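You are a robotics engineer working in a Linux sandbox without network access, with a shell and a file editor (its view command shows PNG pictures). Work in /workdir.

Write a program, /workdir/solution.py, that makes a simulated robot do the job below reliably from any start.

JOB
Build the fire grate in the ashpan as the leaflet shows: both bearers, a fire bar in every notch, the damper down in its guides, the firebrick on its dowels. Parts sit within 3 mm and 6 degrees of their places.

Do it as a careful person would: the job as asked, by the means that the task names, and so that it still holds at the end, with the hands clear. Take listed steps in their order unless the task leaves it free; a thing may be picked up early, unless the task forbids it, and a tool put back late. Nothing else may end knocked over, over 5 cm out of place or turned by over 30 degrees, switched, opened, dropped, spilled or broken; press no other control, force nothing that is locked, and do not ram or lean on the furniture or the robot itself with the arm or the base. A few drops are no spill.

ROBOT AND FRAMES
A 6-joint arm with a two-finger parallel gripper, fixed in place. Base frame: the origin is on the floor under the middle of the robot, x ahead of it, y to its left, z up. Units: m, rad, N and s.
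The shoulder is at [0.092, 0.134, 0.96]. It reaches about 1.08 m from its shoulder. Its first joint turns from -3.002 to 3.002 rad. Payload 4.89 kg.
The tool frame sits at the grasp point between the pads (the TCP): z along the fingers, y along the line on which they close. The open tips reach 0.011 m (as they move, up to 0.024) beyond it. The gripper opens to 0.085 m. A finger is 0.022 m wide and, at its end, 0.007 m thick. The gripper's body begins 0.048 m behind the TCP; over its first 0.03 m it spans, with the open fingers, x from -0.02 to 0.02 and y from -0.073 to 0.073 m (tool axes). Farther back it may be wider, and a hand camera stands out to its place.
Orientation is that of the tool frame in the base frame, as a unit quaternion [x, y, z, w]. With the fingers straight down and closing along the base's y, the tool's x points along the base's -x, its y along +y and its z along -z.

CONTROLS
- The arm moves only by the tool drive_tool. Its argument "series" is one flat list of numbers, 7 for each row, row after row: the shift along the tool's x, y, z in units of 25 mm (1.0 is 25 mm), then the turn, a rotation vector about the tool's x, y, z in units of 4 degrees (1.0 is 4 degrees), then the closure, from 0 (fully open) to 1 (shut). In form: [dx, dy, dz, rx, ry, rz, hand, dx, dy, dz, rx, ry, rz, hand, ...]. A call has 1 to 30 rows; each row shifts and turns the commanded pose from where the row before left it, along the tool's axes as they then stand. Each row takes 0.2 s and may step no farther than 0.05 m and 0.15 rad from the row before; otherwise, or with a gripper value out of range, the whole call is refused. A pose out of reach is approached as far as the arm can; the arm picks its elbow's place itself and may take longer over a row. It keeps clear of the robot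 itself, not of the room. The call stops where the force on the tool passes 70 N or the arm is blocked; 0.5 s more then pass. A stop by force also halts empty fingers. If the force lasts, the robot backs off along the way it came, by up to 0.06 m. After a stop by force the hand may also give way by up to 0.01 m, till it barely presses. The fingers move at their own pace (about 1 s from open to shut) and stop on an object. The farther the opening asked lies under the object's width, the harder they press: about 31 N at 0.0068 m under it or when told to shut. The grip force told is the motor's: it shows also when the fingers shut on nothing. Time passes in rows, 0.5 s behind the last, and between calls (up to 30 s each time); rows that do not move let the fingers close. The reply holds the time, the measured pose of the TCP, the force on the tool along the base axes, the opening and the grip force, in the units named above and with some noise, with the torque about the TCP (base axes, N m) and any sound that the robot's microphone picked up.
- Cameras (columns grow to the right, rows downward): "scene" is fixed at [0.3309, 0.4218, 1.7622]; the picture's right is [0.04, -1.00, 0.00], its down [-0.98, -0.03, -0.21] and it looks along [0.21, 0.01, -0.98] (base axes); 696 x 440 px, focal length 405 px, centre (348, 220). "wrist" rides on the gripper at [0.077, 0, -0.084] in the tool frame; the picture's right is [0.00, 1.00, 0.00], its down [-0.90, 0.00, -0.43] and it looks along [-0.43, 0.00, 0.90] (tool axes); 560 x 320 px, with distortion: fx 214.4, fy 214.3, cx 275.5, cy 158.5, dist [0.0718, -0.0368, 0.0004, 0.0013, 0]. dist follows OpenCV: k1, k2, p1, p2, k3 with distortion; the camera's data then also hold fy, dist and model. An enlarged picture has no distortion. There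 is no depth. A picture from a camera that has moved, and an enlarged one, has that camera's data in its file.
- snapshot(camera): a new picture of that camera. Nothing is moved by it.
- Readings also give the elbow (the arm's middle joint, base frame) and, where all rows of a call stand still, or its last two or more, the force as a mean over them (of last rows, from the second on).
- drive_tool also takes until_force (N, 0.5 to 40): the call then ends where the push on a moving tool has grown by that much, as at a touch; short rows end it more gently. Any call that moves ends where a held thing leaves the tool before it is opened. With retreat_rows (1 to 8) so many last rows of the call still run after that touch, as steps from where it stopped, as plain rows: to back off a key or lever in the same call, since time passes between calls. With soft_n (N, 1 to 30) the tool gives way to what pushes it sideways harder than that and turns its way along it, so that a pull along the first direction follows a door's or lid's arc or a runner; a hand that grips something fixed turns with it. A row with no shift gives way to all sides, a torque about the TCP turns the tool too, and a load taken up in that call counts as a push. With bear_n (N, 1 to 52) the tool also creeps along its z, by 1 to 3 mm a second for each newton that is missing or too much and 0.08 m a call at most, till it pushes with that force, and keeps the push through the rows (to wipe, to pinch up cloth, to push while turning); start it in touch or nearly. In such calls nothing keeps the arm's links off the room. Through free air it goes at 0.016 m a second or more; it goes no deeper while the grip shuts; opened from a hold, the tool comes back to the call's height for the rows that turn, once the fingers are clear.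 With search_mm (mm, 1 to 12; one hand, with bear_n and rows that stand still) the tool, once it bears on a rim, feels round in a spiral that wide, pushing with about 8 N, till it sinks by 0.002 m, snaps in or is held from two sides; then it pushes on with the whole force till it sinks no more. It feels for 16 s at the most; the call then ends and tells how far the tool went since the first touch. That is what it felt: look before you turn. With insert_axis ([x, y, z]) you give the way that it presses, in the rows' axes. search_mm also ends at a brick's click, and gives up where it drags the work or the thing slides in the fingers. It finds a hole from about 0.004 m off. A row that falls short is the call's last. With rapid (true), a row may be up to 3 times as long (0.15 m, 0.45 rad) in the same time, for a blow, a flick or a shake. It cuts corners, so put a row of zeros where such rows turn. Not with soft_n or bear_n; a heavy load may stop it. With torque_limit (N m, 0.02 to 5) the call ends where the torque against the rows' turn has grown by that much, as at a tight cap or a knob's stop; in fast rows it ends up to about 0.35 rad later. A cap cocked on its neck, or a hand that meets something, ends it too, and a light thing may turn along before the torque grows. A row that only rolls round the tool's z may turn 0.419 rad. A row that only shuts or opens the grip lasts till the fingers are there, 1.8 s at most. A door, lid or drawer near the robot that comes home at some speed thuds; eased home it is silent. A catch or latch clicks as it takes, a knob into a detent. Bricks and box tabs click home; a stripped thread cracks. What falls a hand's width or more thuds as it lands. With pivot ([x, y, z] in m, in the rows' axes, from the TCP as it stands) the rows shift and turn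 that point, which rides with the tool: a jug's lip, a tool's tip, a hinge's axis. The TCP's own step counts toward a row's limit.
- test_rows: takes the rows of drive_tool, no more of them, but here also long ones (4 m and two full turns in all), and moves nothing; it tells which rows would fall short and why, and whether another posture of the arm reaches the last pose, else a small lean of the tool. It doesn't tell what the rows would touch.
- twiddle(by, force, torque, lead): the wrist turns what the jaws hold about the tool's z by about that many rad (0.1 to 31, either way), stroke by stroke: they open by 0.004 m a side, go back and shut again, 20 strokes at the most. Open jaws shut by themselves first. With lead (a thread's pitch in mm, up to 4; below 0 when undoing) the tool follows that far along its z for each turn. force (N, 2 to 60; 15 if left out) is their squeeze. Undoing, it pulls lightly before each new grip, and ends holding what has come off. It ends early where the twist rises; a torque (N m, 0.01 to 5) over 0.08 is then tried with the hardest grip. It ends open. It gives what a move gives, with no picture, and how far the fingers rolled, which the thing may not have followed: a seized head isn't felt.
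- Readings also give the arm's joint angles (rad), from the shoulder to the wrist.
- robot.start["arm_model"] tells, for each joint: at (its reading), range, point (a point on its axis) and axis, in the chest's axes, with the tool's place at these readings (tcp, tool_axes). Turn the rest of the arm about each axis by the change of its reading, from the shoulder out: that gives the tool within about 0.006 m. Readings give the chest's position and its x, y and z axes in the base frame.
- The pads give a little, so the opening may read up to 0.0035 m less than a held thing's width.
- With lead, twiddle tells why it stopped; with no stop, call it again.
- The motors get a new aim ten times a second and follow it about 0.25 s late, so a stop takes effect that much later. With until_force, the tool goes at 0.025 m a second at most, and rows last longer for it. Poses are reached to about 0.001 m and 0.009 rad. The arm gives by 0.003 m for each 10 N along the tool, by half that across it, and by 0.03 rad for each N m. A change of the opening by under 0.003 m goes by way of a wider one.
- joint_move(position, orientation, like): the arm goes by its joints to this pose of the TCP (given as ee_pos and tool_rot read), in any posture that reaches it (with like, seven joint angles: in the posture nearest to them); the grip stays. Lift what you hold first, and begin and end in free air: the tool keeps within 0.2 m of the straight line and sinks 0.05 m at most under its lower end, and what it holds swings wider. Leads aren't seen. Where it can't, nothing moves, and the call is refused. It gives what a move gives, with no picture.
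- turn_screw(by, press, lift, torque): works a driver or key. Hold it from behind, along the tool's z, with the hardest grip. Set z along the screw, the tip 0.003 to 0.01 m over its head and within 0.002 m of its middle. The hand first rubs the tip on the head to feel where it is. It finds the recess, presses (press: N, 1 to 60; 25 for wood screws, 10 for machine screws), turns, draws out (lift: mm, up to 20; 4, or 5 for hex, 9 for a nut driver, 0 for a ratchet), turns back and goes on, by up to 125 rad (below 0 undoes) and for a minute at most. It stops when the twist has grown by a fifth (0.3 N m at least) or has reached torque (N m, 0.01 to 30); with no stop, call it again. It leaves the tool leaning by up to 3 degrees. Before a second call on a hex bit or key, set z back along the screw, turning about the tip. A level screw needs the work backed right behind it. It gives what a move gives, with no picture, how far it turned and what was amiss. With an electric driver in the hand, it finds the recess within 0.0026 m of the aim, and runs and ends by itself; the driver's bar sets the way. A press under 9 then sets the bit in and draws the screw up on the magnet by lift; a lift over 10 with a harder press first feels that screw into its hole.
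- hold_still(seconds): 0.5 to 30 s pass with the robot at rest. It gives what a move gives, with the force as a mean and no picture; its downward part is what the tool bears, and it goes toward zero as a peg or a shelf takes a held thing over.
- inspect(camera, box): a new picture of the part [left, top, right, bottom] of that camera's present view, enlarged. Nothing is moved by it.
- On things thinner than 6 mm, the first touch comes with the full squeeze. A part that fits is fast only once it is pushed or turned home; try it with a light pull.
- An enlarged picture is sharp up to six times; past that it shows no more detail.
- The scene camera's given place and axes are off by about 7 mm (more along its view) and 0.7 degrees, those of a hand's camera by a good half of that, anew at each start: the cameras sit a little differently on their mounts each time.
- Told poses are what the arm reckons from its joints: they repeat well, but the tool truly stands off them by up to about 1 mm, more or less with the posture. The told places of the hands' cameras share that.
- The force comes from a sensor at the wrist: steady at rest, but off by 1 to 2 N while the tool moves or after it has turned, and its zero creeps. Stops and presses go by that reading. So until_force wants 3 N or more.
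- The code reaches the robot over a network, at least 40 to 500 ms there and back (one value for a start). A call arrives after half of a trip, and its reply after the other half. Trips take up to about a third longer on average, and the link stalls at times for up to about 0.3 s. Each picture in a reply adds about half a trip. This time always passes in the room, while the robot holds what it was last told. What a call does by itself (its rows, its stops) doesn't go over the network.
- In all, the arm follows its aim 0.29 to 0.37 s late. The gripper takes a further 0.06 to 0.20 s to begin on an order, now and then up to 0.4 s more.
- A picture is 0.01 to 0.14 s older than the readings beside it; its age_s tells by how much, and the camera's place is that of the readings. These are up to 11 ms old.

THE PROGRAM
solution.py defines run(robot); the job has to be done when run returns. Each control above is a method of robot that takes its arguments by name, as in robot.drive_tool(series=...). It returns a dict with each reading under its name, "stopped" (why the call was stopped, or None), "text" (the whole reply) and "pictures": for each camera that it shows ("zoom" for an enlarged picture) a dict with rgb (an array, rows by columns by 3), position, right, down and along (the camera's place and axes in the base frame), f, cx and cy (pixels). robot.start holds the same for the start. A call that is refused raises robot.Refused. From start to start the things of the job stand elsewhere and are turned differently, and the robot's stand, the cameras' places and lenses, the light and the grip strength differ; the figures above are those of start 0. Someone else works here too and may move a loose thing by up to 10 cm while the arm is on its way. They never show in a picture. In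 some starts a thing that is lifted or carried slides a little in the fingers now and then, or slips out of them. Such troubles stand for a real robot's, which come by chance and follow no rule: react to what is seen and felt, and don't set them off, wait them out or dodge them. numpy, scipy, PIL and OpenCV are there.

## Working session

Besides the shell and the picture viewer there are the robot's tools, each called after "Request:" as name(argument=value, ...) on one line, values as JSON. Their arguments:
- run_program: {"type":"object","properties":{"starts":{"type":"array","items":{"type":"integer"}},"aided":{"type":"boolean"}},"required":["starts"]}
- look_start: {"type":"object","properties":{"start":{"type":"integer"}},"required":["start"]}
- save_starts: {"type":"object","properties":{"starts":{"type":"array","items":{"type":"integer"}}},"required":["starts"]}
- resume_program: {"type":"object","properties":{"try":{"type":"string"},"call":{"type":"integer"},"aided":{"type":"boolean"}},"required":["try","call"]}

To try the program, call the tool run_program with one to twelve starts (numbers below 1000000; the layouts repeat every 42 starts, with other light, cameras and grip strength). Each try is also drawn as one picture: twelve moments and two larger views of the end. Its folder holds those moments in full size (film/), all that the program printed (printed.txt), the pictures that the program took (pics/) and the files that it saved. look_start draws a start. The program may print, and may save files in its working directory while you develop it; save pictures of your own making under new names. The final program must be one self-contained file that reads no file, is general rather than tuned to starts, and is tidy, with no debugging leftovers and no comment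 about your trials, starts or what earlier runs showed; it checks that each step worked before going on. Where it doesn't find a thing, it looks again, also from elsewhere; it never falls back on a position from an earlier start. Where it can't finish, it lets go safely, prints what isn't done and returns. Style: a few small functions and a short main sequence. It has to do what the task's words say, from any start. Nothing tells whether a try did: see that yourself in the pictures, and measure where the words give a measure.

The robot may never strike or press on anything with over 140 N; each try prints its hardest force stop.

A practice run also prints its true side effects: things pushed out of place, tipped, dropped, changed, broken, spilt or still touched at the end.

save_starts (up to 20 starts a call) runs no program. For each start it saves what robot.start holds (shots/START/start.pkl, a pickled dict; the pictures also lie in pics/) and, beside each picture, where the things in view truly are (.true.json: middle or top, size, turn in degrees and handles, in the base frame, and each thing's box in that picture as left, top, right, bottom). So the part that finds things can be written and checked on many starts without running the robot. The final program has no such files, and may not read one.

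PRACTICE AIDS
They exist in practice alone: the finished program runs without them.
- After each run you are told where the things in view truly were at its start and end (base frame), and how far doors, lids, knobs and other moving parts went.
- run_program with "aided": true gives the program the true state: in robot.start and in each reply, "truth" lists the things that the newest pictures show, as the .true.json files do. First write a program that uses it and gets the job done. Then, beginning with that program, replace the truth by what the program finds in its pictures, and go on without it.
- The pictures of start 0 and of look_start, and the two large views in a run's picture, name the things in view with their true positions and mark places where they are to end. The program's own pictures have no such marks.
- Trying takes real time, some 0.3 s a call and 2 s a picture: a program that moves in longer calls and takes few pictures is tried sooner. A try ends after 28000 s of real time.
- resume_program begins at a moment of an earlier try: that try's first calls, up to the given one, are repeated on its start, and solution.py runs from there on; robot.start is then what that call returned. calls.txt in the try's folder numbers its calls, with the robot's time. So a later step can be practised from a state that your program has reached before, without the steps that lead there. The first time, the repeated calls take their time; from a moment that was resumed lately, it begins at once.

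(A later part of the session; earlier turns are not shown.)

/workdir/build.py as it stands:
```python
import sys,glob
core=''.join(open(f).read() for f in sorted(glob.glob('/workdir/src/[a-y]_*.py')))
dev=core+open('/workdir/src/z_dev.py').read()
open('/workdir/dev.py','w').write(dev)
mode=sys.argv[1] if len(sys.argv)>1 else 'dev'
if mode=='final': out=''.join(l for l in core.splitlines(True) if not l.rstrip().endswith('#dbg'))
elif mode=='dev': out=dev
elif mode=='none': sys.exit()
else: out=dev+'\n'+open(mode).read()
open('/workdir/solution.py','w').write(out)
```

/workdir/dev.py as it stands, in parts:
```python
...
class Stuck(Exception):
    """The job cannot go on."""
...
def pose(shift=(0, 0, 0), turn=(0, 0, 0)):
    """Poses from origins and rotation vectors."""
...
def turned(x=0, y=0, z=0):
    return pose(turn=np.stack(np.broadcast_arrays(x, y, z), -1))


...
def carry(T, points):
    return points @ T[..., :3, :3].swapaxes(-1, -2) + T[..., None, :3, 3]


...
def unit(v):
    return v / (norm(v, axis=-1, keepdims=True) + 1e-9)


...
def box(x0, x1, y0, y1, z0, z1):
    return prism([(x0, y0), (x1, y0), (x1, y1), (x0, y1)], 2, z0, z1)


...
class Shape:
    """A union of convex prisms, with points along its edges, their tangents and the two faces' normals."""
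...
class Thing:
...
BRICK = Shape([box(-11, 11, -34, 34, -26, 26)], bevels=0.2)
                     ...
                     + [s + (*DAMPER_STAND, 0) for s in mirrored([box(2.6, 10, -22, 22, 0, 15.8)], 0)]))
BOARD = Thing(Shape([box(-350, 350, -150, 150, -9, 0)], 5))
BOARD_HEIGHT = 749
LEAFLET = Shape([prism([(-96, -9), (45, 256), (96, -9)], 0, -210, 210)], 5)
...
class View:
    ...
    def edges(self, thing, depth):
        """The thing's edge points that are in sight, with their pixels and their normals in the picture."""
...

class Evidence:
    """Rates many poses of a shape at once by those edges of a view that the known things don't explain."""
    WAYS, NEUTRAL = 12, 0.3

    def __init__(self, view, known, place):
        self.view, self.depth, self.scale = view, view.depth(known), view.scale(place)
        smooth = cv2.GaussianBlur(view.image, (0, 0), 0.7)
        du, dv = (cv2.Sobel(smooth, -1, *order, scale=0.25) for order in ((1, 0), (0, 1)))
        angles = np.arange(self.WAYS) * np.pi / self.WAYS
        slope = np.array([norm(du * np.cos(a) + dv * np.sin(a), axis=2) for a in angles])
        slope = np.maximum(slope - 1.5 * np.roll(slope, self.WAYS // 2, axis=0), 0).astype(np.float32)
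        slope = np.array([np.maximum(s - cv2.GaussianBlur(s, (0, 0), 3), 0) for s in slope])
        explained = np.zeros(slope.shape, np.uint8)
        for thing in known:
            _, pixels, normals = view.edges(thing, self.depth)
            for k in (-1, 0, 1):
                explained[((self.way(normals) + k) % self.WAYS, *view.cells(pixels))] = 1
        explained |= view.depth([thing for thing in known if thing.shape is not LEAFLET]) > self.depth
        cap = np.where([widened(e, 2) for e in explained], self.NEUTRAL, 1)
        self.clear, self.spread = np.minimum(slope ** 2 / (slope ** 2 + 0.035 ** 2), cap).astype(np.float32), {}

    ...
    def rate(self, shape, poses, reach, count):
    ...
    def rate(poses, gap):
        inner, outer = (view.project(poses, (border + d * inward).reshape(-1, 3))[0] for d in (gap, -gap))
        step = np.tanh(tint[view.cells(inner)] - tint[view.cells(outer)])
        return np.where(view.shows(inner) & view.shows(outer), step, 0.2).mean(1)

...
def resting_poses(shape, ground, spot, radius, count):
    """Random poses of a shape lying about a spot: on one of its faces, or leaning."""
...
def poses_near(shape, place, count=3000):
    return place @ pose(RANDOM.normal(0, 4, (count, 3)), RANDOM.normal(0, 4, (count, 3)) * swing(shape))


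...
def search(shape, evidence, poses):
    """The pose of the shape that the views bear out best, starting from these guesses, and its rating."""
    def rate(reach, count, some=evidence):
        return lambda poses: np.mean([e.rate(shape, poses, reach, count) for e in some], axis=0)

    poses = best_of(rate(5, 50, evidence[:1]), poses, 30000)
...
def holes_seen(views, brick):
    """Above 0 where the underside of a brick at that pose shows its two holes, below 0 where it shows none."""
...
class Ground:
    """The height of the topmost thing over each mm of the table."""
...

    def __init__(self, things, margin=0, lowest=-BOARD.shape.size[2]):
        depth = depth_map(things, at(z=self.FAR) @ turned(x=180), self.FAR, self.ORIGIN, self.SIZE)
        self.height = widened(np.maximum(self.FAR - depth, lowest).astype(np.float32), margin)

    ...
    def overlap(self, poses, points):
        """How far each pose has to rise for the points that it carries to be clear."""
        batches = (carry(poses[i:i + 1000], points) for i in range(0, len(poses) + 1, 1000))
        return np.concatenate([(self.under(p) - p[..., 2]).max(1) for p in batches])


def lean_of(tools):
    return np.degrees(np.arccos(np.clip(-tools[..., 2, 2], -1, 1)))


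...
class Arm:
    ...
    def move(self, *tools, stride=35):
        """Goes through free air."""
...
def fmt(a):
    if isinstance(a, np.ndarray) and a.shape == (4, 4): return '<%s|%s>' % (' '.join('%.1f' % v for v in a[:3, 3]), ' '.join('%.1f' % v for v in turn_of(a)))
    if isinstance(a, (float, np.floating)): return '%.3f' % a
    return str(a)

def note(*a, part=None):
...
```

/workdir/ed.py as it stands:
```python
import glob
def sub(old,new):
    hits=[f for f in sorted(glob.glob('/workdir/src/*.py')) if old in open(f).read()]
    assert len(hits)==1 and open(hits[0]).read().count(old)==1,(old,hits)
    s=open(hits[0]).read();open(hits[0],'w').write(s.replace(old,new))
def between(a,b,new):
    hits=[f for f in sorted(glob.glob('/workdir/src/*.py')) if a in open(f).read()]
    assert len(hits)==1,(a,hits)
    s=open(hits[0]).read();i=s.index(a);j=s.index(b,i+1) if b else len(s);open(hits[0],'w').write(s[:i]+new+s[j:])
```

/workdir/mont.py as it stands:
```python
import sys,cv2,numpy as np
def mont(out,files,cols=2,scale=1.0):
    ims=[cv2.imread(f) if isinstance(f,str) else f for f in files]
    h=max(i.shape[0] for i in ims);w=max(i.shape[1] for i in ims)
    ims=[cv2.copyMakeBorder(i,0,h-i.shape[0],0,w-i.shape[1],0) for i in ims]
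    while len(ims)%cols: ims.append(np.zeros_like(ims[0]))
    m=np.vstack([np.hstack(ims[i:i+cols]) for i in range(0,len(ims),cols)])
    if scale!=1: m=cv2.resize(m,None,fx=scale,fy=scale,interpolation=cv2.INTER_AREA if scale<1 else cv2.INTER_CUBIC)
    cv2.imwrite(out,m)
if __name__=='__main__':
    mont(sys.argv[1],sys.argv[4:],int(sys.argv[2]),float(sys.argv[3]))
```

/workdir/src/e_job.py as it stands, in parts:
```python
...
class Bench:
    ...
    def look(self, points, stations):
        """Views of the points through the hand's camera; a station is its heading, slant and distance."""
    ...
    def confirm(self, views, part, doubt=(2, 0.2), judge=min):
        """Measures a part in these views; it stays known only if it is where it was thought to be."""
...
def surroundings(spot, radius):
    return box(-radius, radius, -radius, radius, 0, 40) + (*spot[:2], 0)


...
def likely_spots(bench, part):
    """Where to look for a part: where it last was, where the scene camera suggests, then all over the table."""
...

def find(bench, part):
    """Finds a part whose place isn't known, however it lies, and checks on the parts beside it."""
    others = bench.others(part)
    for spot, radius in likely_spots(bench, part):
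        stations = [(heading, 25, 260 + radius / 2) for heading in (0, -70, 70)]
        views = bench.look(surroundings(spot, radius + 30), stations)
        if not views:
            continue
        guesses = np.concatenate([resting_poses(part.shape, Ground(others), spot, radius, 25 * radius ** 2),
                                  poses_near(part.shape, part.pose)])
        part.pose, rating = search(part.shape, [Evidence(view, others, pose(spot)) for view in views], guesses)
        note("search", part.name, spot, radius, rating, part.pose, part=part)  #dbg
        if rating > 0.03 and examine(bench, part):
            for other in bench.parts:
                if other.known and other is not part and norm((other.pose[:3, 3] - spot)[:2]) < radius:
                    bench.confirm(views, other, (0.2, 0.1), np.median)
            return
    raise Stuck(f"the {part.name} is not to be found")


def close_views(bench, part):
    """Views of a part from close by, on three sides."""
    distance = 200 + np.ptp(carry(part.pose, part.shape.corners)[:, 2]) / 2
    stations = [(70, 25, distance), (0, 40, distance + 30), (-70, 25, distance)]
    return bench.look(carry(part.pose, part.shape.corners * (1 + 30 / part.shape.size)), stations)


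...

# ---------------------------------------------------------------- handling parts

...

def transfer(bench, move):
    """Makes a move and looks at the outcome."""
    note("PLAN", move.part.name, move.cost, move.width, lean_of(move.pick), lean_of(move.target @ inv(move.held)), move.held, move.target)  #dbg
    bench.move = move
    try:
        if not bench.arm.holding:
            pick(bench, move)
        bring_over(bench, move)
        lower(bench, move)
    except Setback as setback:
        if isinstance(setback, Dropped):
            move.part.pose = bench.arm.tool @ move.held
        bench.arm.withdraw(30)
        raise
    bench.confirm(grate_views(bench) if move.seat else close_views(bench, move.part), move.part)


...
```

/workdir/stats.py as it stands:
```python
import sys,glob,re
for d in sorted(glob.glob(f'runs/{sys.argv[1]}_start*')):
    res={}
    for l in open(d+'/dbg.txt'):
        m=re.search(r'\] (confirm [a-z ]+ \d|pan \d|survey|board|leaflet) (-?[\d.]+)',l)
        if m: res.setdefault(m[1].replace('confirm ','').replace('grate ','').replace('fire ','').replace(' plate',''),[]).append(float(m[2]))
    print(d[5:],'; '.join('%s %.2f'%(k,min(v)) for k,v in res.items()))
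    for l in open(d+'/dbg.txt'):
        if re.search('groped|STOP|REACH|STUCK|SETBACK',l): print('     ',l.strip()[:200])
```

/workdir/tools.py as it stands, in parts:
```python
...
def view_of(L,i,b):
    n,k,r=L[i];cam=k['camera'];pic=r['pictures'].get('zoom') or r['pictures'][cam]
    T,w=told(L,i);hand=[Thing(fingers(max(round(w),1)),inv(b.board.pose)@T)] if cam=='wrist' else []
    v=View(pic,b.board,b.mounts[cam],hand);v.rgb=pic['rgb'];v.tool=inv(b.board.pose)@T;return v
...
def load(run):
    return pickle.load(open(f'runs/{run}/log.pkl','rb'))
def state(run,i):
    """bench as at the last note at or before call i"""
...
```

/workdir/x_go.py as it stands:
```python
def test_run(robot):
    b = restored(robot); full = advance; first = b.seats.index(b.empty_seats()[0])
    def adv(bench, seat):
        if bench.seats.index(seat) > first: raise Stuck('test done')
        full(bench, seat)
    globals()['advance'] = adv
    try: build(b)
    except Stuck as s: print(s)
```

```bash
cd /workdir; python3 stats.py 029 | cut -c1-230; for s in 1012 1013 1036; do echo == $s; grep -vE "tile|pan [13]" runs/029_start$s/dbg.txt | grep -E -B3 -A4 "SETBACK" | cut -c1-200; done
```

```text
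029_start1012 board 0.83; leaflet 0.64; survey 0.84; firebrick 3 0.88; bearer 1 0.79; pan 1 0.65; pan 3 0.82; bearer 3 0.88; bar 1 0.84; bar 3 0.70
      [758/220 #70] STOP stopped in row 2: it sank and bears again, or is held from two sides; the commanded pose is now the measured one
      [758/220 #70] groped True [-0.92  1.   15.3 ]
      [1000/385 #153] STOP stopped in row 8: the held thing left the tool; the commanded pose is now the measured one
      [1002/387 #154] SETBACK the part slipped out of the fingers
      [1321/567 #223] STOP stopped in row 7: the held thing left the tool; the commanded pose is now the measured one
      [1322/568 #224] SETBACK the part slipped out of the fingers
      [1441/639 #243] STOP stopped in row 7: the held thing left the tool; the commanded pose is now the measured one
      [1443/640 #244] SETBACK the part slipped out of the fingers
      [1486/669 #256] STUCK the fire bar lies where the hand cannot take it
029_start1013 board 0.74; leaflet 0.78; survey 0.88; firebrick 3 0.85; bearer 1 0.83; pan 1 0.67; pan 3 0.80; bearer 3 0.82; bar 1 0.99; bar 3 0.88; damper 1 0.88; damper 3 0.94; firebrick 1 0.46
      [1172/498 #216] SETBACK the firebrick seems to have moved
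029_start1016 board 0.85; leaflet 0.65; survey 0.84; firebrick 3 0.94; bearer 1 0.85; pan 1 0.78; pan 3 0.77; bearer 3 0.79; bar 1 0.98; bar 3 0.85; damper 1 0.72; damper 3 0.85; firebrick 1 0.70
029_start1019 board 0.85; leaflet 0.76; survey 0.86; firebrick 3 0.86; bearer 1 0.76; pan 1 0.76; pan 3 0.74; bearer 3 0.82; bar 1 0.98; bar 3 0.83; damper 1 0.80; damper 3 0.90; firebrick 1 0.87
      [787/254 #87] STOP stopped in row 2: it sank and bears again, or is held from two sides; the commanded pose is now the measured one
      [787/254 #87] groped True [-0.21 -1.36 19.29]
029_start1030 board 0.86; leaflet 0.93; survey 0.84; firebrick 3 0.86; bearer 1 0.81; pan 1 0.74; pan 3 0.72; bearer 3 0.81; bar 1 0.97; bar 3 0.85; damper 1 0.81; damper 3 0.95; firebrick 1 0.80
029_start1033 board 0.92; leaflet 0.74; survey 0.86; firebrick 3 0.96; bearer 1 0.85; pan 1 0.74; pan 3 0.73; bearer 3 0.84; bar 1 0.93; bar 3 0.82; damper 1 0.75; damper 3 0.94; firebrick 1 0.93
029_start1036 board 0.91; leaflet 0.63; survey 0.86; firebrick 3 0.96; bearer 1 0.76; pan 1 0.70; pan 3 0.80; bearer 3 0.81; bar 1 1.00; bar 3 0.83; damper 1 0.87; damper 3 0.86; firebrick 1 0.94
      [1026/434 #169] STOP stopped in row 1: the held thing left the tool; the commanded pose is now the measured one
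      [1026/434 #169] SETBACK the part slipped out of the fingers
029_start1052 board 0.88; leaflet 0.69; survey 0.91; firebrick 3 0.94; bearer 1 0.90; pan 1 0.73; pan 3 0.79; bearer 3 0.82; bar 1 0.99; bar 3 0.89; damper 1 0.86; damper 3 0.94; firebrick 1 0.91
029_start1061 board 0.71; leaflet 0.76; survey 0.84; firebrick 3 0.73; bearer 1 0.87; pan 1 0.72; pan 3 0.76; bearer 3 0.79; bar 1 0.92; bar 3 0.78; damper 1 0.78; damper 3 0.89; firebrick 1 0.76
029_start1071 board 0.85; leaflet 0.72; survey 0.82; firebrick 3 0.91; bearer 1 0.81; pan 1 0.71; pan 3 0.75; bearer 3 0.77; bar 1 0.90; bar 3 0.81; damper 1 0.82; damper 3 0.90; firebrick 1 0.83
029_start1073 board 0.75; leaflet 0.67; survey 0.89; firebrick 3 0.90; bearer 1 0.91; pan 1 0.79; pan 3 0.81; bearer 3 0.83; bar 1 0.98; bar 3 0.70; damper 1 0.78; damper 3 0.87; firebrick 1 1.00
029_start1078 board 0.79; leaflet 0.60; survey 0.88; firebrick 3 0.96; bearer 1 0.81; pan 1 0.77; pan 3 0.81; bearer 3 0.81; bar 1 0.92; bar 3 0.69; damper 1 0.85; damper 3 0.94; firebrick 1 0.96
== 1012
[976/368 #146] PLAN fire bar 6.475 7 0.000 0.000 <0.0 0.0 29.4|-0.0 -180.0 -0.0> <0.3 9.2 41.6|0.0 0.0 0.0>
[984/376 #148] confirm fire bar 1 0.999 <-245.3 121.0 14.0|-0.0 -0.0 0.0> [1.   0.96 1.  ]
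[1000/385 #153] STOP stopped in row 8: the held thing left the tool; the commanded pose is now the measured one
[1002/387 #154] SETBACK the part slipped out of the fingers
[1033/396 #160] search fire bar [-124.22   64.49   85.9 ] 110 0.118 <-237.1 104.0 4.2|1.3 136.6 -116.6>
[1067/419 #166] examine fire bar 3 0.160 <-236.6 105.3 3.2|-0.1 -127.3 127.2>
[1067/419 #166] confirm fire bar 3 0.866 <-236.5 104.9 3.6|0.2 -127.8 126.5> [0.94 0.87 0.85]
[1067/419 #166] confirm grate bearer 3 0.888 <-49.7 34.8 31.4|0.0 0.0 0.2> [0.9  0.89 0.85]
--
[1304/550 #216] PLAN fire bar 6.214 7 0.000 0.000 <0.0 0.0 27.4|-0.0 -180.0 -0.0> <0.1 -3.9 41.6|0.0 0.0 0.0>
[1310/557 #218] confirm fire bar 1 0.999 <-246.0 -119.3 14.0|-0.0 -0.0 0.0> [1.   0.95 1.  ]
[1321/567 #223] STOP stopped in row 7: the held thing left the tool; the commanded pose is now the measured one
[1322/568 #224] SETBACK the part slipped out of the fingers
[1341/577 #230] search fire bar [-131.27  -64.14   73.01] 110 0.145 <-242.2 -120.1 17.0|88.4 0.1 0.2>
[1363/596 #236] examine fire bar 3 0.161 <-243.0 -119.4 16.9|0.7 125.0 -129.2>
[1363/596 #236] confirm fire bar 3 0.902 <-242.6 -119.6 17.1|-0.8 125.0 -129.4> [0.9  0.93 0.87]
[1408/596 #236] PLAN fire bar 33.570 28 60.020 30.302 <-4.4 0.0 11.3|81.0 -46.5 46.5> <260.0 -85.0 76.0|69.3 69.3 -69.3>
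[1431/629 #238] confirm fire bar 1 0.916 <-244.1 -119.3 17.1|0.5 -125.0 129.4> [0.78 0.96 0.92]
[1441/639 #243] STOP stopped in row 7: the held thing left the tool; the commanded pose is now the measured one
[1443/640 #244] SETBACK the part slipped out of the fingers
[1462/650 #250] search fire bar [-129.47 -113.23   87.8 ] 110 0.139 <-110.2 -210.6 -22.5|-80.8 -0.1 -0.1>
[1483/669 #256] examine fire bar 3 0.172 <-121.9 -207.8 -42.5|-0.3 105.5 145.5>
[1483/669 #256] confirm fire bar 3 0.698 <-121.8 -206.6 -44.1|-0.1 105.7 145.6> [0.36 0.7  0.74]
[1486/669 #256] STUCK the fire bar lies where the hand cannot take it
== 1013
[1161/489 #213] confirm damper plate 3 0.939 <-90.3 35.5 35.2|0.0 -0.1 -0.1> [0.95 0.94 0.95]
[1164/489 #213] PLAN firebrick 3.067 68 0.214 0.769 <0.0 -0.0 4.8|-180.0 0.0 -1.2> <100.1 35.3 55.0|-0.0 -0.0 -180.0>
[1171/496 #215] confirm firebrick 1 0.464 <116.8 -85.6 25.1|0.7 0.5 -80.4> [0.34 0.93 0.46]
[1172/498 #216] SETBACK the firebrick seems to have moved
[1197/507 #222] search firebrick [117.08 -85.74  25.1 ] 110 0.225 <117.0 -86.2 26.2|-0.2 -0.8 -80.2>
[1226/526 #228] examine firebrick 3 0.239 <116.9 -86.1 25.4|0.4 0.3 -80.4>
[1226/526 #228] confirm firebrick 3 0.925 <116.8 -86.0 25.1|0.8 0.8 -80.4> [0.88 0.93 0.97]
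[1228/526 #228] PLAN firebrick 3.074 68 0.086 0.984 <0.0 -0.0 4.8|-180.0 -0.0 -1.5> <100.1 35.3 55.0|-0.0 -0.0 -180.0>
== 1036
[1004/417 #162] PLAN fire bar 6.480 7 0.000 0.000 <0.0 0.0 29.4|-0.0 -180.0 -0.0> <0.3 74.2 41.6|0.0 0.0 0.0>
[1012/425 #164] confirm fire bar 1 1.000 <-245.1 -79.0 14.0|-0.0 -0.0 0.1> [1.   0.99 1.  ]
[1026/434 #169] STOP stopped in row 1: the held thing left the tool; the commanded pose is now the measured one
[1026/434 #169] SETBACK the part slipped out of the fingers
[1056/444 #175] search fire bar [-245.72  -77.59   38.5 ] 110 0.194 <-245.9 -81.3 19.6|0.2 43.6 -174.5>
[1093/466 #181] examine fire bar 3 0.229 <-245.7 -80.8 15.5|-0.4 -42.0 175.0>
[1093/466 #181] confirm fire bar 3 0.968 <-245.6 -80.7 15.7|0.2 43.9 -174.5> [1.   0.97 0.97]
[1093/466 #181] confirm fire bar 3 0.958 <-245.1 -119.2 14.3|-0.0 0.0 -0.0> [0.94 0.97 0.96]
```

```bash
cd /workdir && grep -vE "tile|pan [13]|confirm" runs/029_start1012/dbg.txt | cut -c1-190 | tail -48; cat > t.py <<'E'
from tools import *
L=load('029_start1012')
ims=[]
for i in (230,236,238,246,250,256):
    r=L[i][2];p=r['pictures'];ims.append(cv2.resize((p.get('zoom') or p['wrist'])['rgb'][...,::-1],(560,320)))
cv2.imwrite('o/a.png',np.vstack([np.hstack(ims[:3]),np.hstack(ims[3:])]))
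for i in list(range(150,155))+list(range(220,225))+list(range(240,245)):
    r=L[i][2];print(i,len(L[i][1].get('series',[]))//7,r['time'],r['ee_pos'],r['width'],r['grasp_force'],r['wrist_force'],[l for l in r['text'].splitlines() if 'sound' in l or 'thud' in l])
E
python3 t.py
```

```text
[8/4 #2] board 0.832 <770.7 351.8 749.0|0.0 0.0 135.4>
[10/4 #2] leaflet 0.641 <78.3 292.7 0.0|0.0 0.0 4.5>
[137/44 #15] survey 0.840 <752.4 356.7 747.1|-0.0 0.0 -44.8> <0.1 35.0 0.0|0.0 0.0 0.0> <-1.5 -3.8 -3.5|-0.3 -0.2 -0.4> <-5.1 -2.1 19.4|-0.6 -0.7 0.0>
[542/53 #31] ranking [0.24 0.05 0.04 0.03 0.03 0.03 0.02 0.01 0.01 0.01 0.01 0.01 0.   0.   0.  ]
[604/133 #37] search firebrick [ 335.72 -115.14   25.94] 40 0.213 <334.7 -115.6 24.9|-154.1 -89.3 1.2>
[650/152 #43] examine firebrick 3 0.202 <335.4 -115.8 25.2|0.1 0.4 -120.2>
[659/152 #43] PLAN grate bearer 3.312 6 0.000 0.000 <0.0 0.0 12.3|-127.3 127.3 0.0> <-49.9 35.0 31.2|0.0 0.0 0.0>
[692/182 #52] lowered -2 0.196 <0.4 -0.0 -0.2|-0.2 -0.0 0.1>
[712/195 #60] PLAN grate bearer 3.386 6 0.000 0.000 <0.0 0.0 12.3|-127.3 127.3 0.0> <50.2 35.3 31.2|0.0 0.0 0.0>
[743/215 #69] lowered -2 15.399 <0.2 0.1 -15.4|-0.1 -0.0 0.1>
[758/220 #70] STOP stopped in row 2: it sank and bears again, or is held from two sides; the commanded pose is now the measured one
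[758/220 #70] groped True [-0.92  1.   15.3 ]
[780/234 #78] PLAN fire bar 3.706 7 0.000 0.000 <0.0 0.0 12.4|-0.0 -180.0 -0.0> <0.1 35.1 41.6|0.0 0.0 0.0>
[804/254 #87] lowered -2 0.107 <-0.6 -0.3 -0.1|-0.3 0.0 -0.1>
[824/266 #95] PLAN fire bar 6.482 7 0.000 0.000 <0.0 0.0 29.4|-0.0 -180.0 -0.0> <0.0 48.2 41.6|0.0 0.0 0.0>
[851/288 #104] lowered 10.014 10.414 <-0.6 -0.1 -10.4|-0.2 -0.1 -0.2>
[871/300 #112] PLAN fire bar 6.480 7 0.000 0.000 <0.0 0.0 29.4|-0.0 -180.0 -0.0> <0.2 22.3 41.6|0.0 0.0 0.0>
[901/321 #121] lowered 9.579 10.002 <1.0 -0.2 -10.0|-0.1 -0.0 -0.1>
[922/334 #129] PLAN fire bar 6.490 7 0.000 0.000 <0.0 0.0 29.4|-0.0 -180.0 -0.0> <0.0 61.3 41.6|0.0 0.0 0.0>
[951/355 #138] lowered 10.511 10.624 <-0.4 -0.8 -10.6|-0.2 0.2 -0.1>
[976/368 #146] PLAN fire bar 6.475 7 0.000 0.000 <0.0 0.0 29.4|-0.0 -180.0 -0.0> <0.3 9.2 41.6|0.0 0.0 0.0>
[1000/385 #153] STOP stopped in row 8: the held thing left the tool; the commanded pose is now the measured one
[1002/387 #154] SETBACK the part slipped out of the fingers
[1033/396 #160] search fire bar [-124.22   64.49   85.9 ] 110 0.118 <-237.1 104.0 4.2|1.3 136.6 -116.6>
[1067/419 #166] examine fire bar 3 0.160 <-236.6 105.3 3.2|-0.1 -127.3 127.2>
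[1140/419 #166] PLAN fire bar 40.179 28 30.005 60.233 <-7.3 -0.0 23.4|87.8 -23.3 23.3> <260.0 -85.0 76.0|69.3 69.3 -69.3>
[1184/469 #174] lowered -2 0.791 <-0.8 0.8 -0.1|-0.2 0.0 -0.2>
[1208/483 #182] PLAN fire bar 19.533 7 30.000 59.847 <-14.5 -0.0 25.2|-156.0 -0.0 -89.8> <0.3 9.2 41.6|-0.0 -0.0 -180.0>
[1235/503 #191] lowered 12.082 12.933 <10.9 0.9 -7.0|-0.2 -0.1 -0.0>
[1260/517 #199] PLAN fire bar 6.215 7 0.000 0.000 <0.0 0.0 27.4|-0.0 -180.0 -0.0> <0.2 74.2 41.6|0.0 0.0 0.0>
[1287/538 #208] lowered 12.091 11.327 <0.6 0.6 -11.3|-0.1 -0.0 0.0>
[1304/550 #216] PLAN fire bar 6.214 7 0.000 0.000 <0.0 0.0 27.4|-0.0 -180.0 -0.0> <0.1 -3.9 41.6|0.0 0.0 0.0>
[1321/567 #223] STOP stopped in row 7: the held thing left the tool; the commanded pose is now the measured one
[1322/568 #224] SETBACK the part slipped out of the fingers
[1341/577 #230] search fire bar [-131.27  -64.14   73.01] 110 0.145 <-242.2 -120.1 17.0|88.4 0.1 0.2>
[1363/596 #236] examine fire bar 3 0.161 <-243.0 -119.4 16.9|0.7 125.0 -129.2>
[1408/596 #236] PLAN fire bar 33.570 28 60.020 30.302 <-4.4 0.0 11.3|81.0 -46.5 46.5> <260.0 -85.0 76.0|69.3 69.3 -69.3>
[1441/639 #243] STOP stopped in row 7: the held thing left the tool; the commanded pose is now the measured one
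[1443/640 #244] SETBACK the part slipped out of the fingers
[1462/650 #250] search fire bar [-129.47 -113.23   87.8 ] 110 0.139 <-110.2 -210.6 -22.5|-80.8 -0.1 -0.1>
[1483/669 #256] examine fire bar 3 0.172 <-121.9 -207.8 -42.5|-0.3 105.5 145.5>
[1486/669 #256] STUCK the fire bar lies where the hand cannot take it
150 8 380.5 [0.6632, 0.615, 0.7904] 0.0172 0.1 [0.1, -0.4, 0.4] []
151 1 382.1 [0.6633, 0.6151, 0.7904] 0.0068 39.0 [0.6, 0.5, 0.4] []
152 4 383.6 [0.6633, 0.615, 0.8158] 0.0068 38.8 [-0.1, 0.3, -2.0] []
153 11 385.7 [0.7098, 0.4899, 0.8623] 0.0 30.6 [-0.1, 0.4, -0.9] []
154 5 387.4 [0.7097, 0.4912, 0.8927] 0.0 30.2 [-0.1, -0.3, -0.4] []
220 8 562.1 [0.4934, 0.4459, 0.7885] 0.0164 0.0 [-0.1, 0.2, 0.1] []
221 1 563.4 [0.4934, 0.446, 0.7885] 0.0068 38.5 [-0.6, 0.2, 0.1] []
222 4 564.9 [0.4933, 0.4469, 0.8132] 0.0068 39.1 [0.0, -0.1, -2.4] []
223 11 567.0 [0.6136, 0.4041, 0.8475] 0.0 31.5 [1.4, -0.7, -0.9] []
224 5 568.7 [0.6106, 0.4053, 0.8776] 0.0 31.6 [-0.1, 0.1, -0.6] []
240 12 634.1 [0.4998, 0.439, 0.7737] 0.0384 0.0 [0.7, 0.2, -0.1] []
241 1 635.7 [0.4998, 0.4391, 0.7739] 0.028 39.0 [1.3, 0.6, 1.0] []
242 4 637.2 [0.4987, 0.4395, 0.799] 0.028 38.4 [1.1, -0.1, -2.1] []
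243 18 639.1 [0.5831, 0.3657, 0.8463] 0.0 30.8 [-0.4, 0.3, 0.1] []
244 5 640.8 [0.5824, 0.3673, 0.8766] 0.0 32.0 [0.5, -0.6, -0.7] []
```

View /workdir/o/a.png

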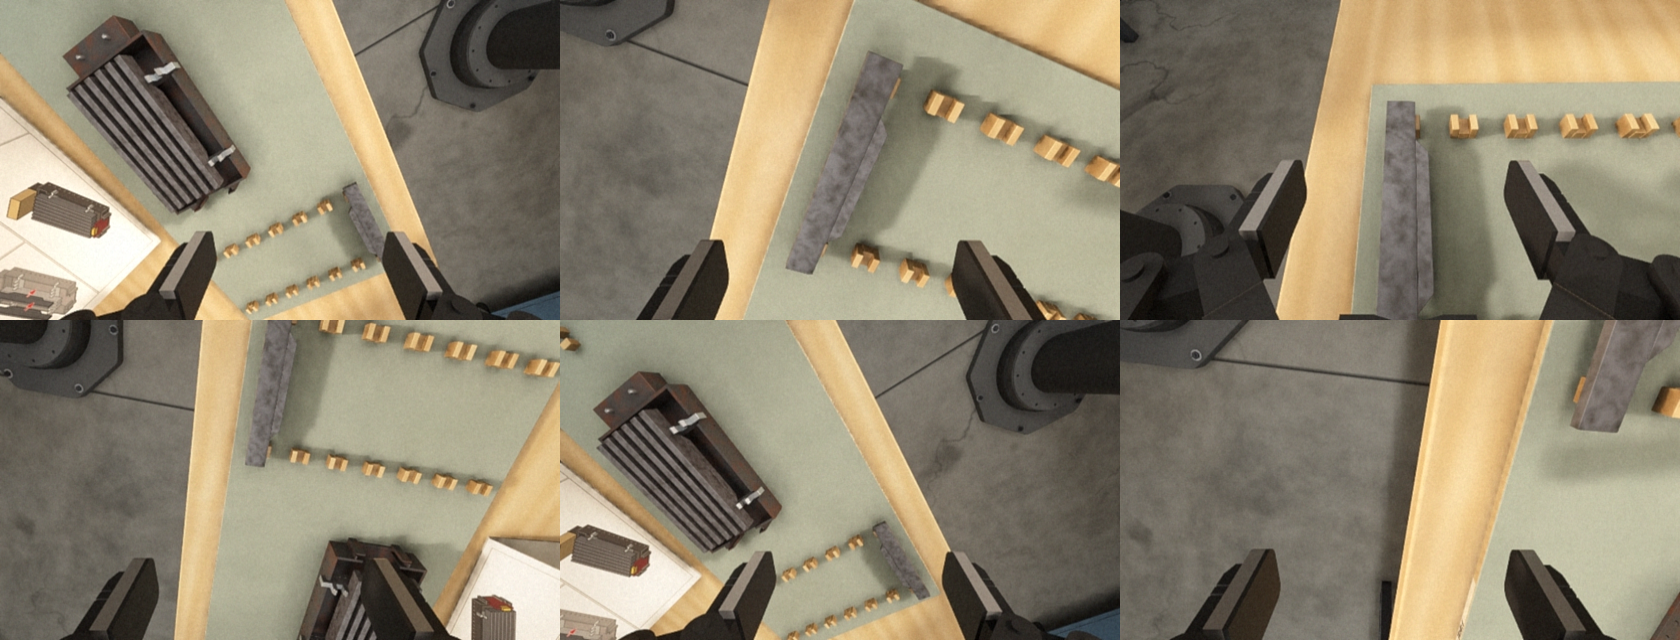

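```bash
cd /workdir && for d in runs/02[0-9]_start*; do grep -A1 "examine" $d/dbg.txt | grep -v "^--" | paste - - | python3 -c "
import sys,re
for l in sys.stdin:
    m=re.search(r'examine ([a-z ]+) \d ([\d.-]+).*confirm .*> \[([^\]]+)\](.*)',l)
    if m:
        s=[float(x) for x in m[3].split()]
        if min(s)<0.7: print('$d',m[1],m[2],s,m[4][:50])
"; done; grep -c examine runs/02[0-9]_start*/dbg.txt | awk -F: '{s+=$2}END{print s}'
```

```text
runs/020_start11 fire bar 0.193 [0.57, 0.64, 0.6]  TRUE-est [-0.2  0.2 -0.1] yaw 0.0 tilt 154/155
runs/020_start6 damper plate 0.047 [0.5, 0.41, 0.82]  TRUE-est [146.2  46.4 -48.1] yaw 0.0 tilt 19/174
runs/022_start23 damper plate 0.201 [0.86, 0.9, 0.66]  TRUE-est [-1.  -0.4  0.9] yaw 184.0 tilt 90/90
runs/022_start9 fire bar 0.212 [0.59, 0.64, 0.67]  TRUE-est [-1.2 -0.4  0.1] yaw 0.0 tilt 136/138
runs/025_start431 firebrick 0.065 [0.61, 0.3, 0.67] 
runs/025_start431 firebrick 0.069 [0.64, 0.3, 0.7] 
runs/025_start431 firebrick 0.074 [0.63, 0.15, 0.52] 
runs/025_start431 firebrick 0.063 [0.45, 0.21, 0.52] 
runs/029_start1012 fire bar 0.172 [0.36, 0.7, 0.74] 
110
```

```bash
cd /workdir && cat > e.py <<'E'
from ed import *
sub('''BOARD = Thing(Shape([box(-350, 350, -150, 150, -9, 0)], 5))
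''','''TABLE_LEVEL = -9
BOARD = Thing(Shape([box(-350, 350, -150, 150, TABLE_LEVEL, 0)], 5))
''')
sub("lowest=-BOARD.shape.size[2]","lowest=TABLE_LEVEL")
sub('''        return lambda poses: np.mean([e.rate(shape, poses, reach, count) for e in some], axis=0)
''','''        return lambda poses: (np.mean([e.rate(shape, poses, reach, count) for e in some], axis=0)
                              - (carry(poses, shape.corners)[..., 2].min(1) < TABLE_LEVEL - reach - 3))
''')
between('''def find(bench, part):''','''def close_views''','''def find_near(bench, part, spot, radius, judge):
    """Looks for a part about a spot, however it lies; if it is there, checks on the parts beside it too."""
    others, stations = bench.others(part), [(heading, 25, 260 + radius / 2) for heading in (0, -70, 70)]
    views = bench.look(surroundings(spot, radius + 30), stations)
    if not views:
        return False
    guesses = np.concatenate([resting_poses(part.shape, Ground(others), spot, radius, 25 * radius ** 2),
                              poses_near(part.shape, part.pose)])
    place, rating = search(part.shape, [Evidence(view, others, pose(spot)) for view in views], guesses)
    note("search", part.name, spot, radius, rating, place)  #dbg
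    if rating > 0.03 and examine(bench, part, place, judge if rating > 0.1 else min):
        for other in bench.parts:
            if other.known and other is not part and norm((other.pose[:3, 3] - spot)[:2]) < radius:
                bench.confirm(views, other, (0.2, 0.1), np.median)
    return part.known


def find(bench, part):
    """Finds a part whose place isn't known; only in a second round will one do that is partly hidden."""
    if not any(find_near(bench, part, *spot, judge) for judge in (min, np.median) for spot in likely_spots(bench, part)):
        raise Stuck(f"the {part.name} is not to be found")


''')
between('''def close_views''','''# ---------------------------------------------------------------- handling parts''','''def close_views(bench, shape, place):
    """Views of a shape at that place from close by, on three sides."""
    distance = 200 + np.ptp(carry(place, shape.corners)[:, 2]) / 2
    stations = [(70, 25, distance), (0, 40, distance + 30), (-70, 25, distance)]
    return bench.look(carry(place, shape.corners * (1 + 30 / shape.size)), stations)


def examine(bench, part, place, judge):
    """Measures a part that was found roughly at that place; tells whether it is really there."""
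    views, others, last = close_views(bench, part.shape, place), bench.others(part), part.pose
    if not views:
        return False
    evidence = [Evidence(view, others, place) for view in views]
    part.pose, _ = search(part.shape, evidence, poses_near(part.shape, place))
    note("examine", part.name, len(views), _, part.pose, part=part)  #dbg
    if part.shape is BRICK:
        part.pose = max(part.pose @ turned(x=[0, 180]), key=lambda p: holes_seen(views, p))
    if not bench.confirm(views, part, (3, 1), judge):
        part.pose = last
    return part.known


''')
sub('''        if isinstance(setback, Dropped):
            move.part.pose = bench.arm.tool @ move.held
''','''        if isinstance(setback, Dropped):
            move.part.pose = fall_place(bench.arm.tool @ move.held, move.part.pose)
''')
sub('''def transfer(bench, move):''','''def fall_place(end, start):
    """About where a part was lost on its way: the hand goes on for a stretch before it feels the loss."""
    back = (start - end)[:3, 3]
    return pose(min(norm(back), 90) * unit(back)) @ end


def transfer(bench, move):''')
sub("close_views(bench, move.part), move.part)","close_views(bench, move.part.shape, move.target), move.part)")
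E
python3 e.py; python3 build.py dev; awk 'length>120 && !/#dbg/{print FILENAME FNR": "$0}' src/[a-e]*; cat > t.py <<'E'
from tools import *
L,b,a=state('029_start1012',244)
p=[p for p in b.parts if not p.known][0];print(fmt(p.pose))
views=[view_of(L,i,b) for i in (246,248,250)];others=b.others(p)
for spot in ([-129,-113,0],[-215,-118,0],[-160,-150,0]):
    spot=np.array(spot,float);t=time.time()
    g=resting_poses(p.shape,Ground(others),spot,110,25*110**2)
    T,r=search(p.shape,[Evidence(v,others,pose(spot)) for v in views],g);print(fmt(T),r,time.time()-t)
E
python3 t.py
```

```text
src/e_job.py230:     if not any(find_near(bench, part, *spot, judge) for judge in (min, np.median) for spot in likely_spots(bench, part)):
<-129.5 -113.2 87.8|20.4 114.3 -117.7>
<-27.6 -197.6 5.4|-0.0 -179.8 -3.4> 0.09503295990197487 8.579275131225586
<-246.2 -121.3 18.4|98.4 0.8 0.5> 0.08320518593132979 8.397323846817017
<-246.4 -121.3 17.5|98.1 1.1 0.2> 0.0835956296503153 8.59285569190979
```

```bash
cd /workdir && cat > e.py <<'E'
from ed import *
sub('''    if not any(find_near(bench, part, *spot, judge) for judge in (min, np.median) for spot in likely_spots(bench, part)):
        raise Stuck(f"the {part.name} is not to be found")
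''','''    for judge in (min, np.median):
        if any(find_near(bench, part, spot, radius, judge) for spot, radius in likely_spots(bench, part)):
            return
    raise Stuck(f"the {part.name} is not to be found")
''')
E
python3 e.py; python3 mkresume.py 029_start1012 244 x_go.py
```

```text
(no output)
```

Request:
resume_program(try="029_start1012", call=244, aided=true)

```text
start 1012: the program ran to its end; ended at 1061 s after 149 calls; force stops 0; side effects: none; picture: runs/030_start1012/film.png
truly, at the start (base frame, m): grate bearer middle [0.894, 0.244, 0.765], turned -45.0 degrees; grate bearer middle [0.93, 0.209, 0.765], turned -45.0 degrees; fire bar middle [0.495, 0.445, 0.763], turned -45.0 degrees; fire bar middle [0.523, 0.474, 0.763], turned -45.0 degrees; fire bar middle [0.552, 0.502, 0.763], turned -45.0 degrees; fire bar middle [0.58, 0.53, 0.763], turned -45.0 degrees; fire bar middle [0.608, 0.559, 0.763], turned -45.0 degrees; fire bar middle [0.636, 0.587, 0.763], turned -45.0 degrees; fire bar middle [0.665, 0.615, 0.763], turned -45.0 degrees; damper plate middle [1.011, 0.191, 0.781], turned -45.0 degrees; firebrick middle [0.909, 0.038, 0.775], turned 15.0 degrees
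truly, at the end (base frame, m): grate bearer middle [0.742, 0.417, 0.78], turned -45.0 degrees; grate bearer middle [0.813, 0.346, 0.78], turned -45.0 degrees; fire bar middle [0.493, 0.445, 0.766], turned -44.0 degrees; fire bar middle [0.804, 0.409, 0.791], turned -45.0 degrees; fire bar middle [0.796, 0.4, 0.791], turned -45.0 degrees; fire bar middle [0.787, 0.391, 0.791], turned -45.0 degrees; fire bar middle [0.777, 0.381, 0.791], turned -45.0 degrees; fire bar middle [0.768, 0.372, 0.791], turned -45.0 degrees; fire bar middle [0.759, 0.363, 0.791], turned -45.0 degrees; damper plate middle [1.011, 0.191, 0.781], turned -45.0 degrees; firebrick middle [0.909, 0.038, 0.775], turned 15.0 degrees; fire grate board middle [0.753, 0.357, 0.752], turned -45.0 degrees; ashpan middle [0.784, 0.376, 0.767], turned -45.0 degrees; leaflet middle [1.012, 0.506, 0.873], turned -40.0 degrees
the fire bar lies where the hand cannot take it
real 619
```

```bash
cd /workdir && cut -c1-200 runs/030_start1012/dbg.txt | grep -vE "confirm (grate|damper|firebrick)" | grep -vE "confirm fire bar 3 0.[89].. <-?0\." | head -70
```

```text
[19/651 #7] search fire bar [-129.47 -113.23   87.8 ] 110 0.105 <-134.4 -198.3 7.2|0.0 -179.7 -8.5>
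[39/669 #13] examine fire bar 3 0.100 <-121.8 -202.3 14.2|-170.8 0.1 -0.5> TRUE-est [-124.6   82.3    4.6] yaw 1.0 tilt 86/171
[39/669 #13] confirm fire bar 3 0.053 <-122.5 -201.5 12.6|-168.2 0.1 -0.6> [0.05 0.52 0.25] TRUE-est [-123.9   81.4    6.2] yaw 1.0 tilt 86/168
[53/679 #15] tile <-402.8 -214.0 15.4|-15.6 -108.1 -128.6> 0.199
[60/679 #16] tile <-313.9 -203.1 11.8|-8.7 9.5 -179.2> 0.179
[67/679 #17] tile <-37.6 -275.7 3.2|126.2 -126.3 -4.6> 0.251
[73/679 #18] tile <272.2 -196.3 5.7|5.3 -6.6 -0.3> 0.155
[80/679 #19] tile <419.6 -204.3 21.0|-25.0 -8.7 177.4> 0.214
[86/679 #20] tile <-335.2 -56.5 -2.3|-53.2 -50.7 80.5> 0.041
[93/679 #21] tile <-267.8 129.1 8.7|-0.4 -97.4 -151.0> 0.064
[100/679 #22] tile <-6.0 34.3 69.9|-166.7 40.8 -2.7> 0.075
[107/679 #23] tile <56.3 7.9 57.6|-0.7 -23.1 151.6> -0.004
[113/679 #24] tile <338.3 -22.6 44.4|120.6 126.5 37.0> 0.020
[120/679 #25] tile <-280.2 154.0 1.5|-1.1 -53.6 171.8> 0.072
[126/679 #26] tile <-149.6 337.1 19.1|4.0 10.0 -79.5> 0.171
[133/679 #27] tile <-45.6 178.9 7.2|24.4 6.6 6.5> 0.195
[140/679 #28] tile <82.3 188.6 10.8|25.5 -5.9 3.4> 0.165
[147/679 #29] tile <299.2 298.7 -2.0|69.5 52.1 68.5> 0.041
[147/679 #29] ranking [ 0.09  0.06  0.05  0.04  0.03  0.03  0.01  0.01  0.    0.    0.    0.    0.    0.   -0.  ]
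[172/738 #35] search fire bar [-45.62 178.88   7.24] 40 0.097 <-31.2 167.1 -3.5|-63.5 -3.1 4.8>
[196/754 #41] examine fire bar 3 0.088 <-44.8 167.0 -8.2|5.7 -122.2 -127.3> TRUE-est [ 44.6 -93.5  52.1] yaw 0.0 tilt 0/88
[197/754 #41] confirm fire bar 3 0.069 <-45.0 167.2 -7.9|5.8 -121.2 -127.8> [0.07 0.58 0.56] TRUE-est [ 44.8 -93.8  51.8] yaw 0.0 tilt 0/87
[224/771 #47] search fire bar [-402.83 -214.     15.37] 40 0.096 <-394.7 -202.8 1.2|-153.9 -0.1 0.1>
[248/787 #53] examine fire bar 3 0.067 <-397.0 -200.8 2.3|0.0 177.3 27.7> TRUE-est [150.7  80.8  16.6] yaw 1.0 tilt 86/162
[249/787 #53] confirm fire bar 3 0.096 <-397.6 -200.2 0.3|0.2 176.7 26.4> [0.1  0.36 0.14] TRUE-est [151.3  80.2  18.5] yaw 1.0 tilt 86/163
[274/803 #59] search fire bar [ -37.6  -275.65    3.18] 40 0.095 <-27.6 -237.9 26.7|32.1 -2.6 -0.8>
[299/819 #65] examine fire bar 3 0.119 <-16.0 -215.2 1.7|22.6 0.6 0.4> TRUE-est [ 16.2 224.3  42.2] yaw 0.0 tilt 0/23
[299/819 #65] confirm fire bar 3 0.035 <-17.9 -214.3 0.4|21.5 -0.8 -0.3> [0.03 0.57 0.49] TRUE-est [ 18.1 223.4  43.4] yaw 0.0 tilt 0/21
[326/836 #71] search fire bar [  0 230   0] 110 0.120 <-40.9 166.1 -3.8|3.8 -95.4 -147.5>
[350/853 #77] examine fire bar 3 0.080 <-46.0 167.1 -7.9|5.1 -120.4 -128.3> TRUE-est [ 45.7 -93.7  51.8] yaw 0.0 tilt 0/86
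[350/853 #77] confirm fire bar 3 0.091 <-45.5 167.2 -7.3|5.7 -120.2 -128.7> [0.09 0.59 0.59] TRUE-est [ 45.3 -93.8  51.2] yaw 0.0 tilt 0/86
[377/871 #83] search fire bar [-400 -170    0] 110 0.128 <-472.9 -201.8 1.9|-160.2 -0.0 0.3>
[405/889 #89] examine fire bar 3 0.076 <-459.5 -201.6 1.8|0.0 -177.0 -31.7> TRUE-est [213.1  81.6  17.1] yaw 1.0 tilt 86/160
[405/889 #89] confirm fire bar 3 0.079 <-459.4 -201.3 2.4|-0.0 176.9 33.3> [0.08 0.38 0.19] TRUE-est [213.   81.2  16.5] yaw 1.0 tilt 86/159
[434/906 #95] search fire bar [   0 -170    0] 110 0.097 <102.4 -200.6 1.7|-169.3 -0.1 0.3>
[453/924 #101] examine fire bar 3 0.068 <116.6 -203.9 1.7|0.1 -176.3 -35.1> TRUE-est [-116.3  213.    42.2] yaw 0.0 tilt 0/158
[453/924 #101] confirm fire bar 3 0.028 <117.6 -203.4 0.9|-0.4 176.2 34.2> [0.03 0.39 0.21] TRUE-est [-117.4  212.5   43. ] yaw 0.0 tilt 0/158
[474/941 #107] search fire bar [-200 -170    0] 110 0.151 <-112.9 -204.4 6.3|-162.8 1.1 -5.3>
[493/959 #113] examine fire bar 3 0.099 <-100.3 -204.4 15.5|-0.1 178.8 19.2> TRUE-est [-146.1   84.3    3.3] yaw 1.0 tilt 86/168
[494/959 #113] confirm fire bar 3 0.029 <-100.2 -204.4 15.5|-0.0 178.5 20.3> [0.03 0.44 0.24] TRUE-est [-146.1   84.4    3.3] yaw 1.0 tilt 86/167
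[516/974 #119] search fire bar [-200   30    0] 110 0.044 <-182.0 0.2 -4.1|-51.9 -51.9 78.6>
[536/992 #125] examine fire bar 3 0.019 <-182.0 -4.4 -3.1|-47.8 -48.1 80.6> TRUE-est [ -64.3 -115.7   22. ] yaw 1.0 tilt 86/62
[536/992 #125] confirm fire bar 3 0.411 <-182.2 -3.9 -3.5|-47.6 -48.5 80.8> [0.5  0.41 0.41] TRUE-est [ -64.1 -116.1   22.4] yaw 1.0 tilt 86/62
[556/1007 #131] search fire bar [ 0 30  0] 110 0.047 <7.0 39.8 58.2|51.0 -6.7 -24.1>
[575/1025 #137] examine fire bar 3 0.056 <4.0 40.8 58.6|-20.2 -80.1 142.2> TRUE-est [ -3.7  -6.3 -14.7] yaw 0.0 tilt 0/60
[575/1025 #137] confirm fire bar 3 0.325 <4.1 41.0 59.1|-19.4 -81.2 141.7> [0.32 0.44 0.44] TRUE-est [ -3.8  -6.4 -15.3] yaw 0.0 tilt 0/60
[597/1042 #143] search fire bar [-400  230    0] 110 0.032 <-276.6 152.5 -6.4|-85.0 -0.5 -2.0>
[615/1060 #149] examine fire bar 3 0.105 <-272.2 137.1 -5.6|-0.1 -113.9 -139.3> TRUE-est [  25.8 -257.2   24.5] yaw 1.0 tilt 86/79
[615/1060 #149] confirm fire bar 3 0.566 <-273.2 137.4 -6.2|-0.0 -114.0 -139.3> [0.57 0.97 1.  ] TRUE-est [  26.8 -257.4   25. ] yaw 1.0 tilt 86/79
```

```bash
cd /workdir && cat > e.py <<'E'
from ed import *
sub('''                              - (carry(poses, shape.corners)[..., 2].min(1) < TABLE_LEVEL - reach - 3))
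''','''                              - (BARE_GROUND.overlap(poses, shape.corners) > reach + 3))
''')
sub('''def lean_of(tools):''','''BARE_GROUND = Ground([BOARD])


def lean_of(tools):''')
sub('''class Evidence:
    """Rates many poses of a shape at once by those edges of a view that the known things don't explain."""''','''def long_lines(edges, length):
    """Where a map of edges has straight lines of at least that length."""
    lines = cv2.HoughLinesP(edges.astype(np.uint8), 1, np.pi / 720, int(length / 2), minLineLength=length, maxLineGap=2)
    return cv2.polylines(np.zeros(edges.shape, np.uint8), [] if lines is None else lines.reshape(-1, 2, 2), False, 1)


class Evidence:
    """Rates many poses of a shape at once by those edges of a view that the known things don't explain
    and that are not too long for a part."""''')
sub('''        explained = np.zeros(slope.shape, np.uint8)
''','''        clear, explained = slope ** 2 / (slope ** 2 + 0.035 ** 2), np.zeros(slope.shape, np.uint8)
        explained[:] = [long_lines(c > 0.4, 200 * self.scale) for c in clear]
''')
sub("np.minimum(slope ** 2 / (slope ** 2 + 0.035 ** 2), cap)","np.minimum(clear, cap)")
E
python3 e.py; python3 build.py none; cat > t.py <<'E'
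from tools import *
L,b,a=state('030_start1012',7)
p=[p for p in b.parts if not p.known][0];others=b.others(p)
ims=[]
for i,spot in ((16,(-200,-170,0)),(27,(0,230,0)),(103,(-200,-170,0)),(105,(-200,-170,0)),(107,(-200,-170,0)),(69,(0,230,0))):
    v=view_of(L,i,b);t=time.time();e=Evidence(v,others,pose(spot));print(e.scale,time.time()-t)
    m=(np.clip((e.clear.max(0)-.3)/.7,0,1)*255).astype(np.uint8)
    ims.append(np.vstack([cv2.resize(v.rgb[...,::-1],(420,250)),cv2.resize(np.dstack([m]*3),(420,250))]))
cv2.imwrite('o/a.png',np.vstack([np.hstack(ims[:3]),np.hstack(ims[3:])]))
E
python3 t.py
```

```text
1.058348284217912 0.37868356704711914
1.1401989881186438 0.46347522735595703
0.8281324426713778 0.21883273124694824
0.9702208413296276 0.23303675651550293
0.7636519110803461 0.24587678909301758
0.8958178438050778 0.23828721046447754
```

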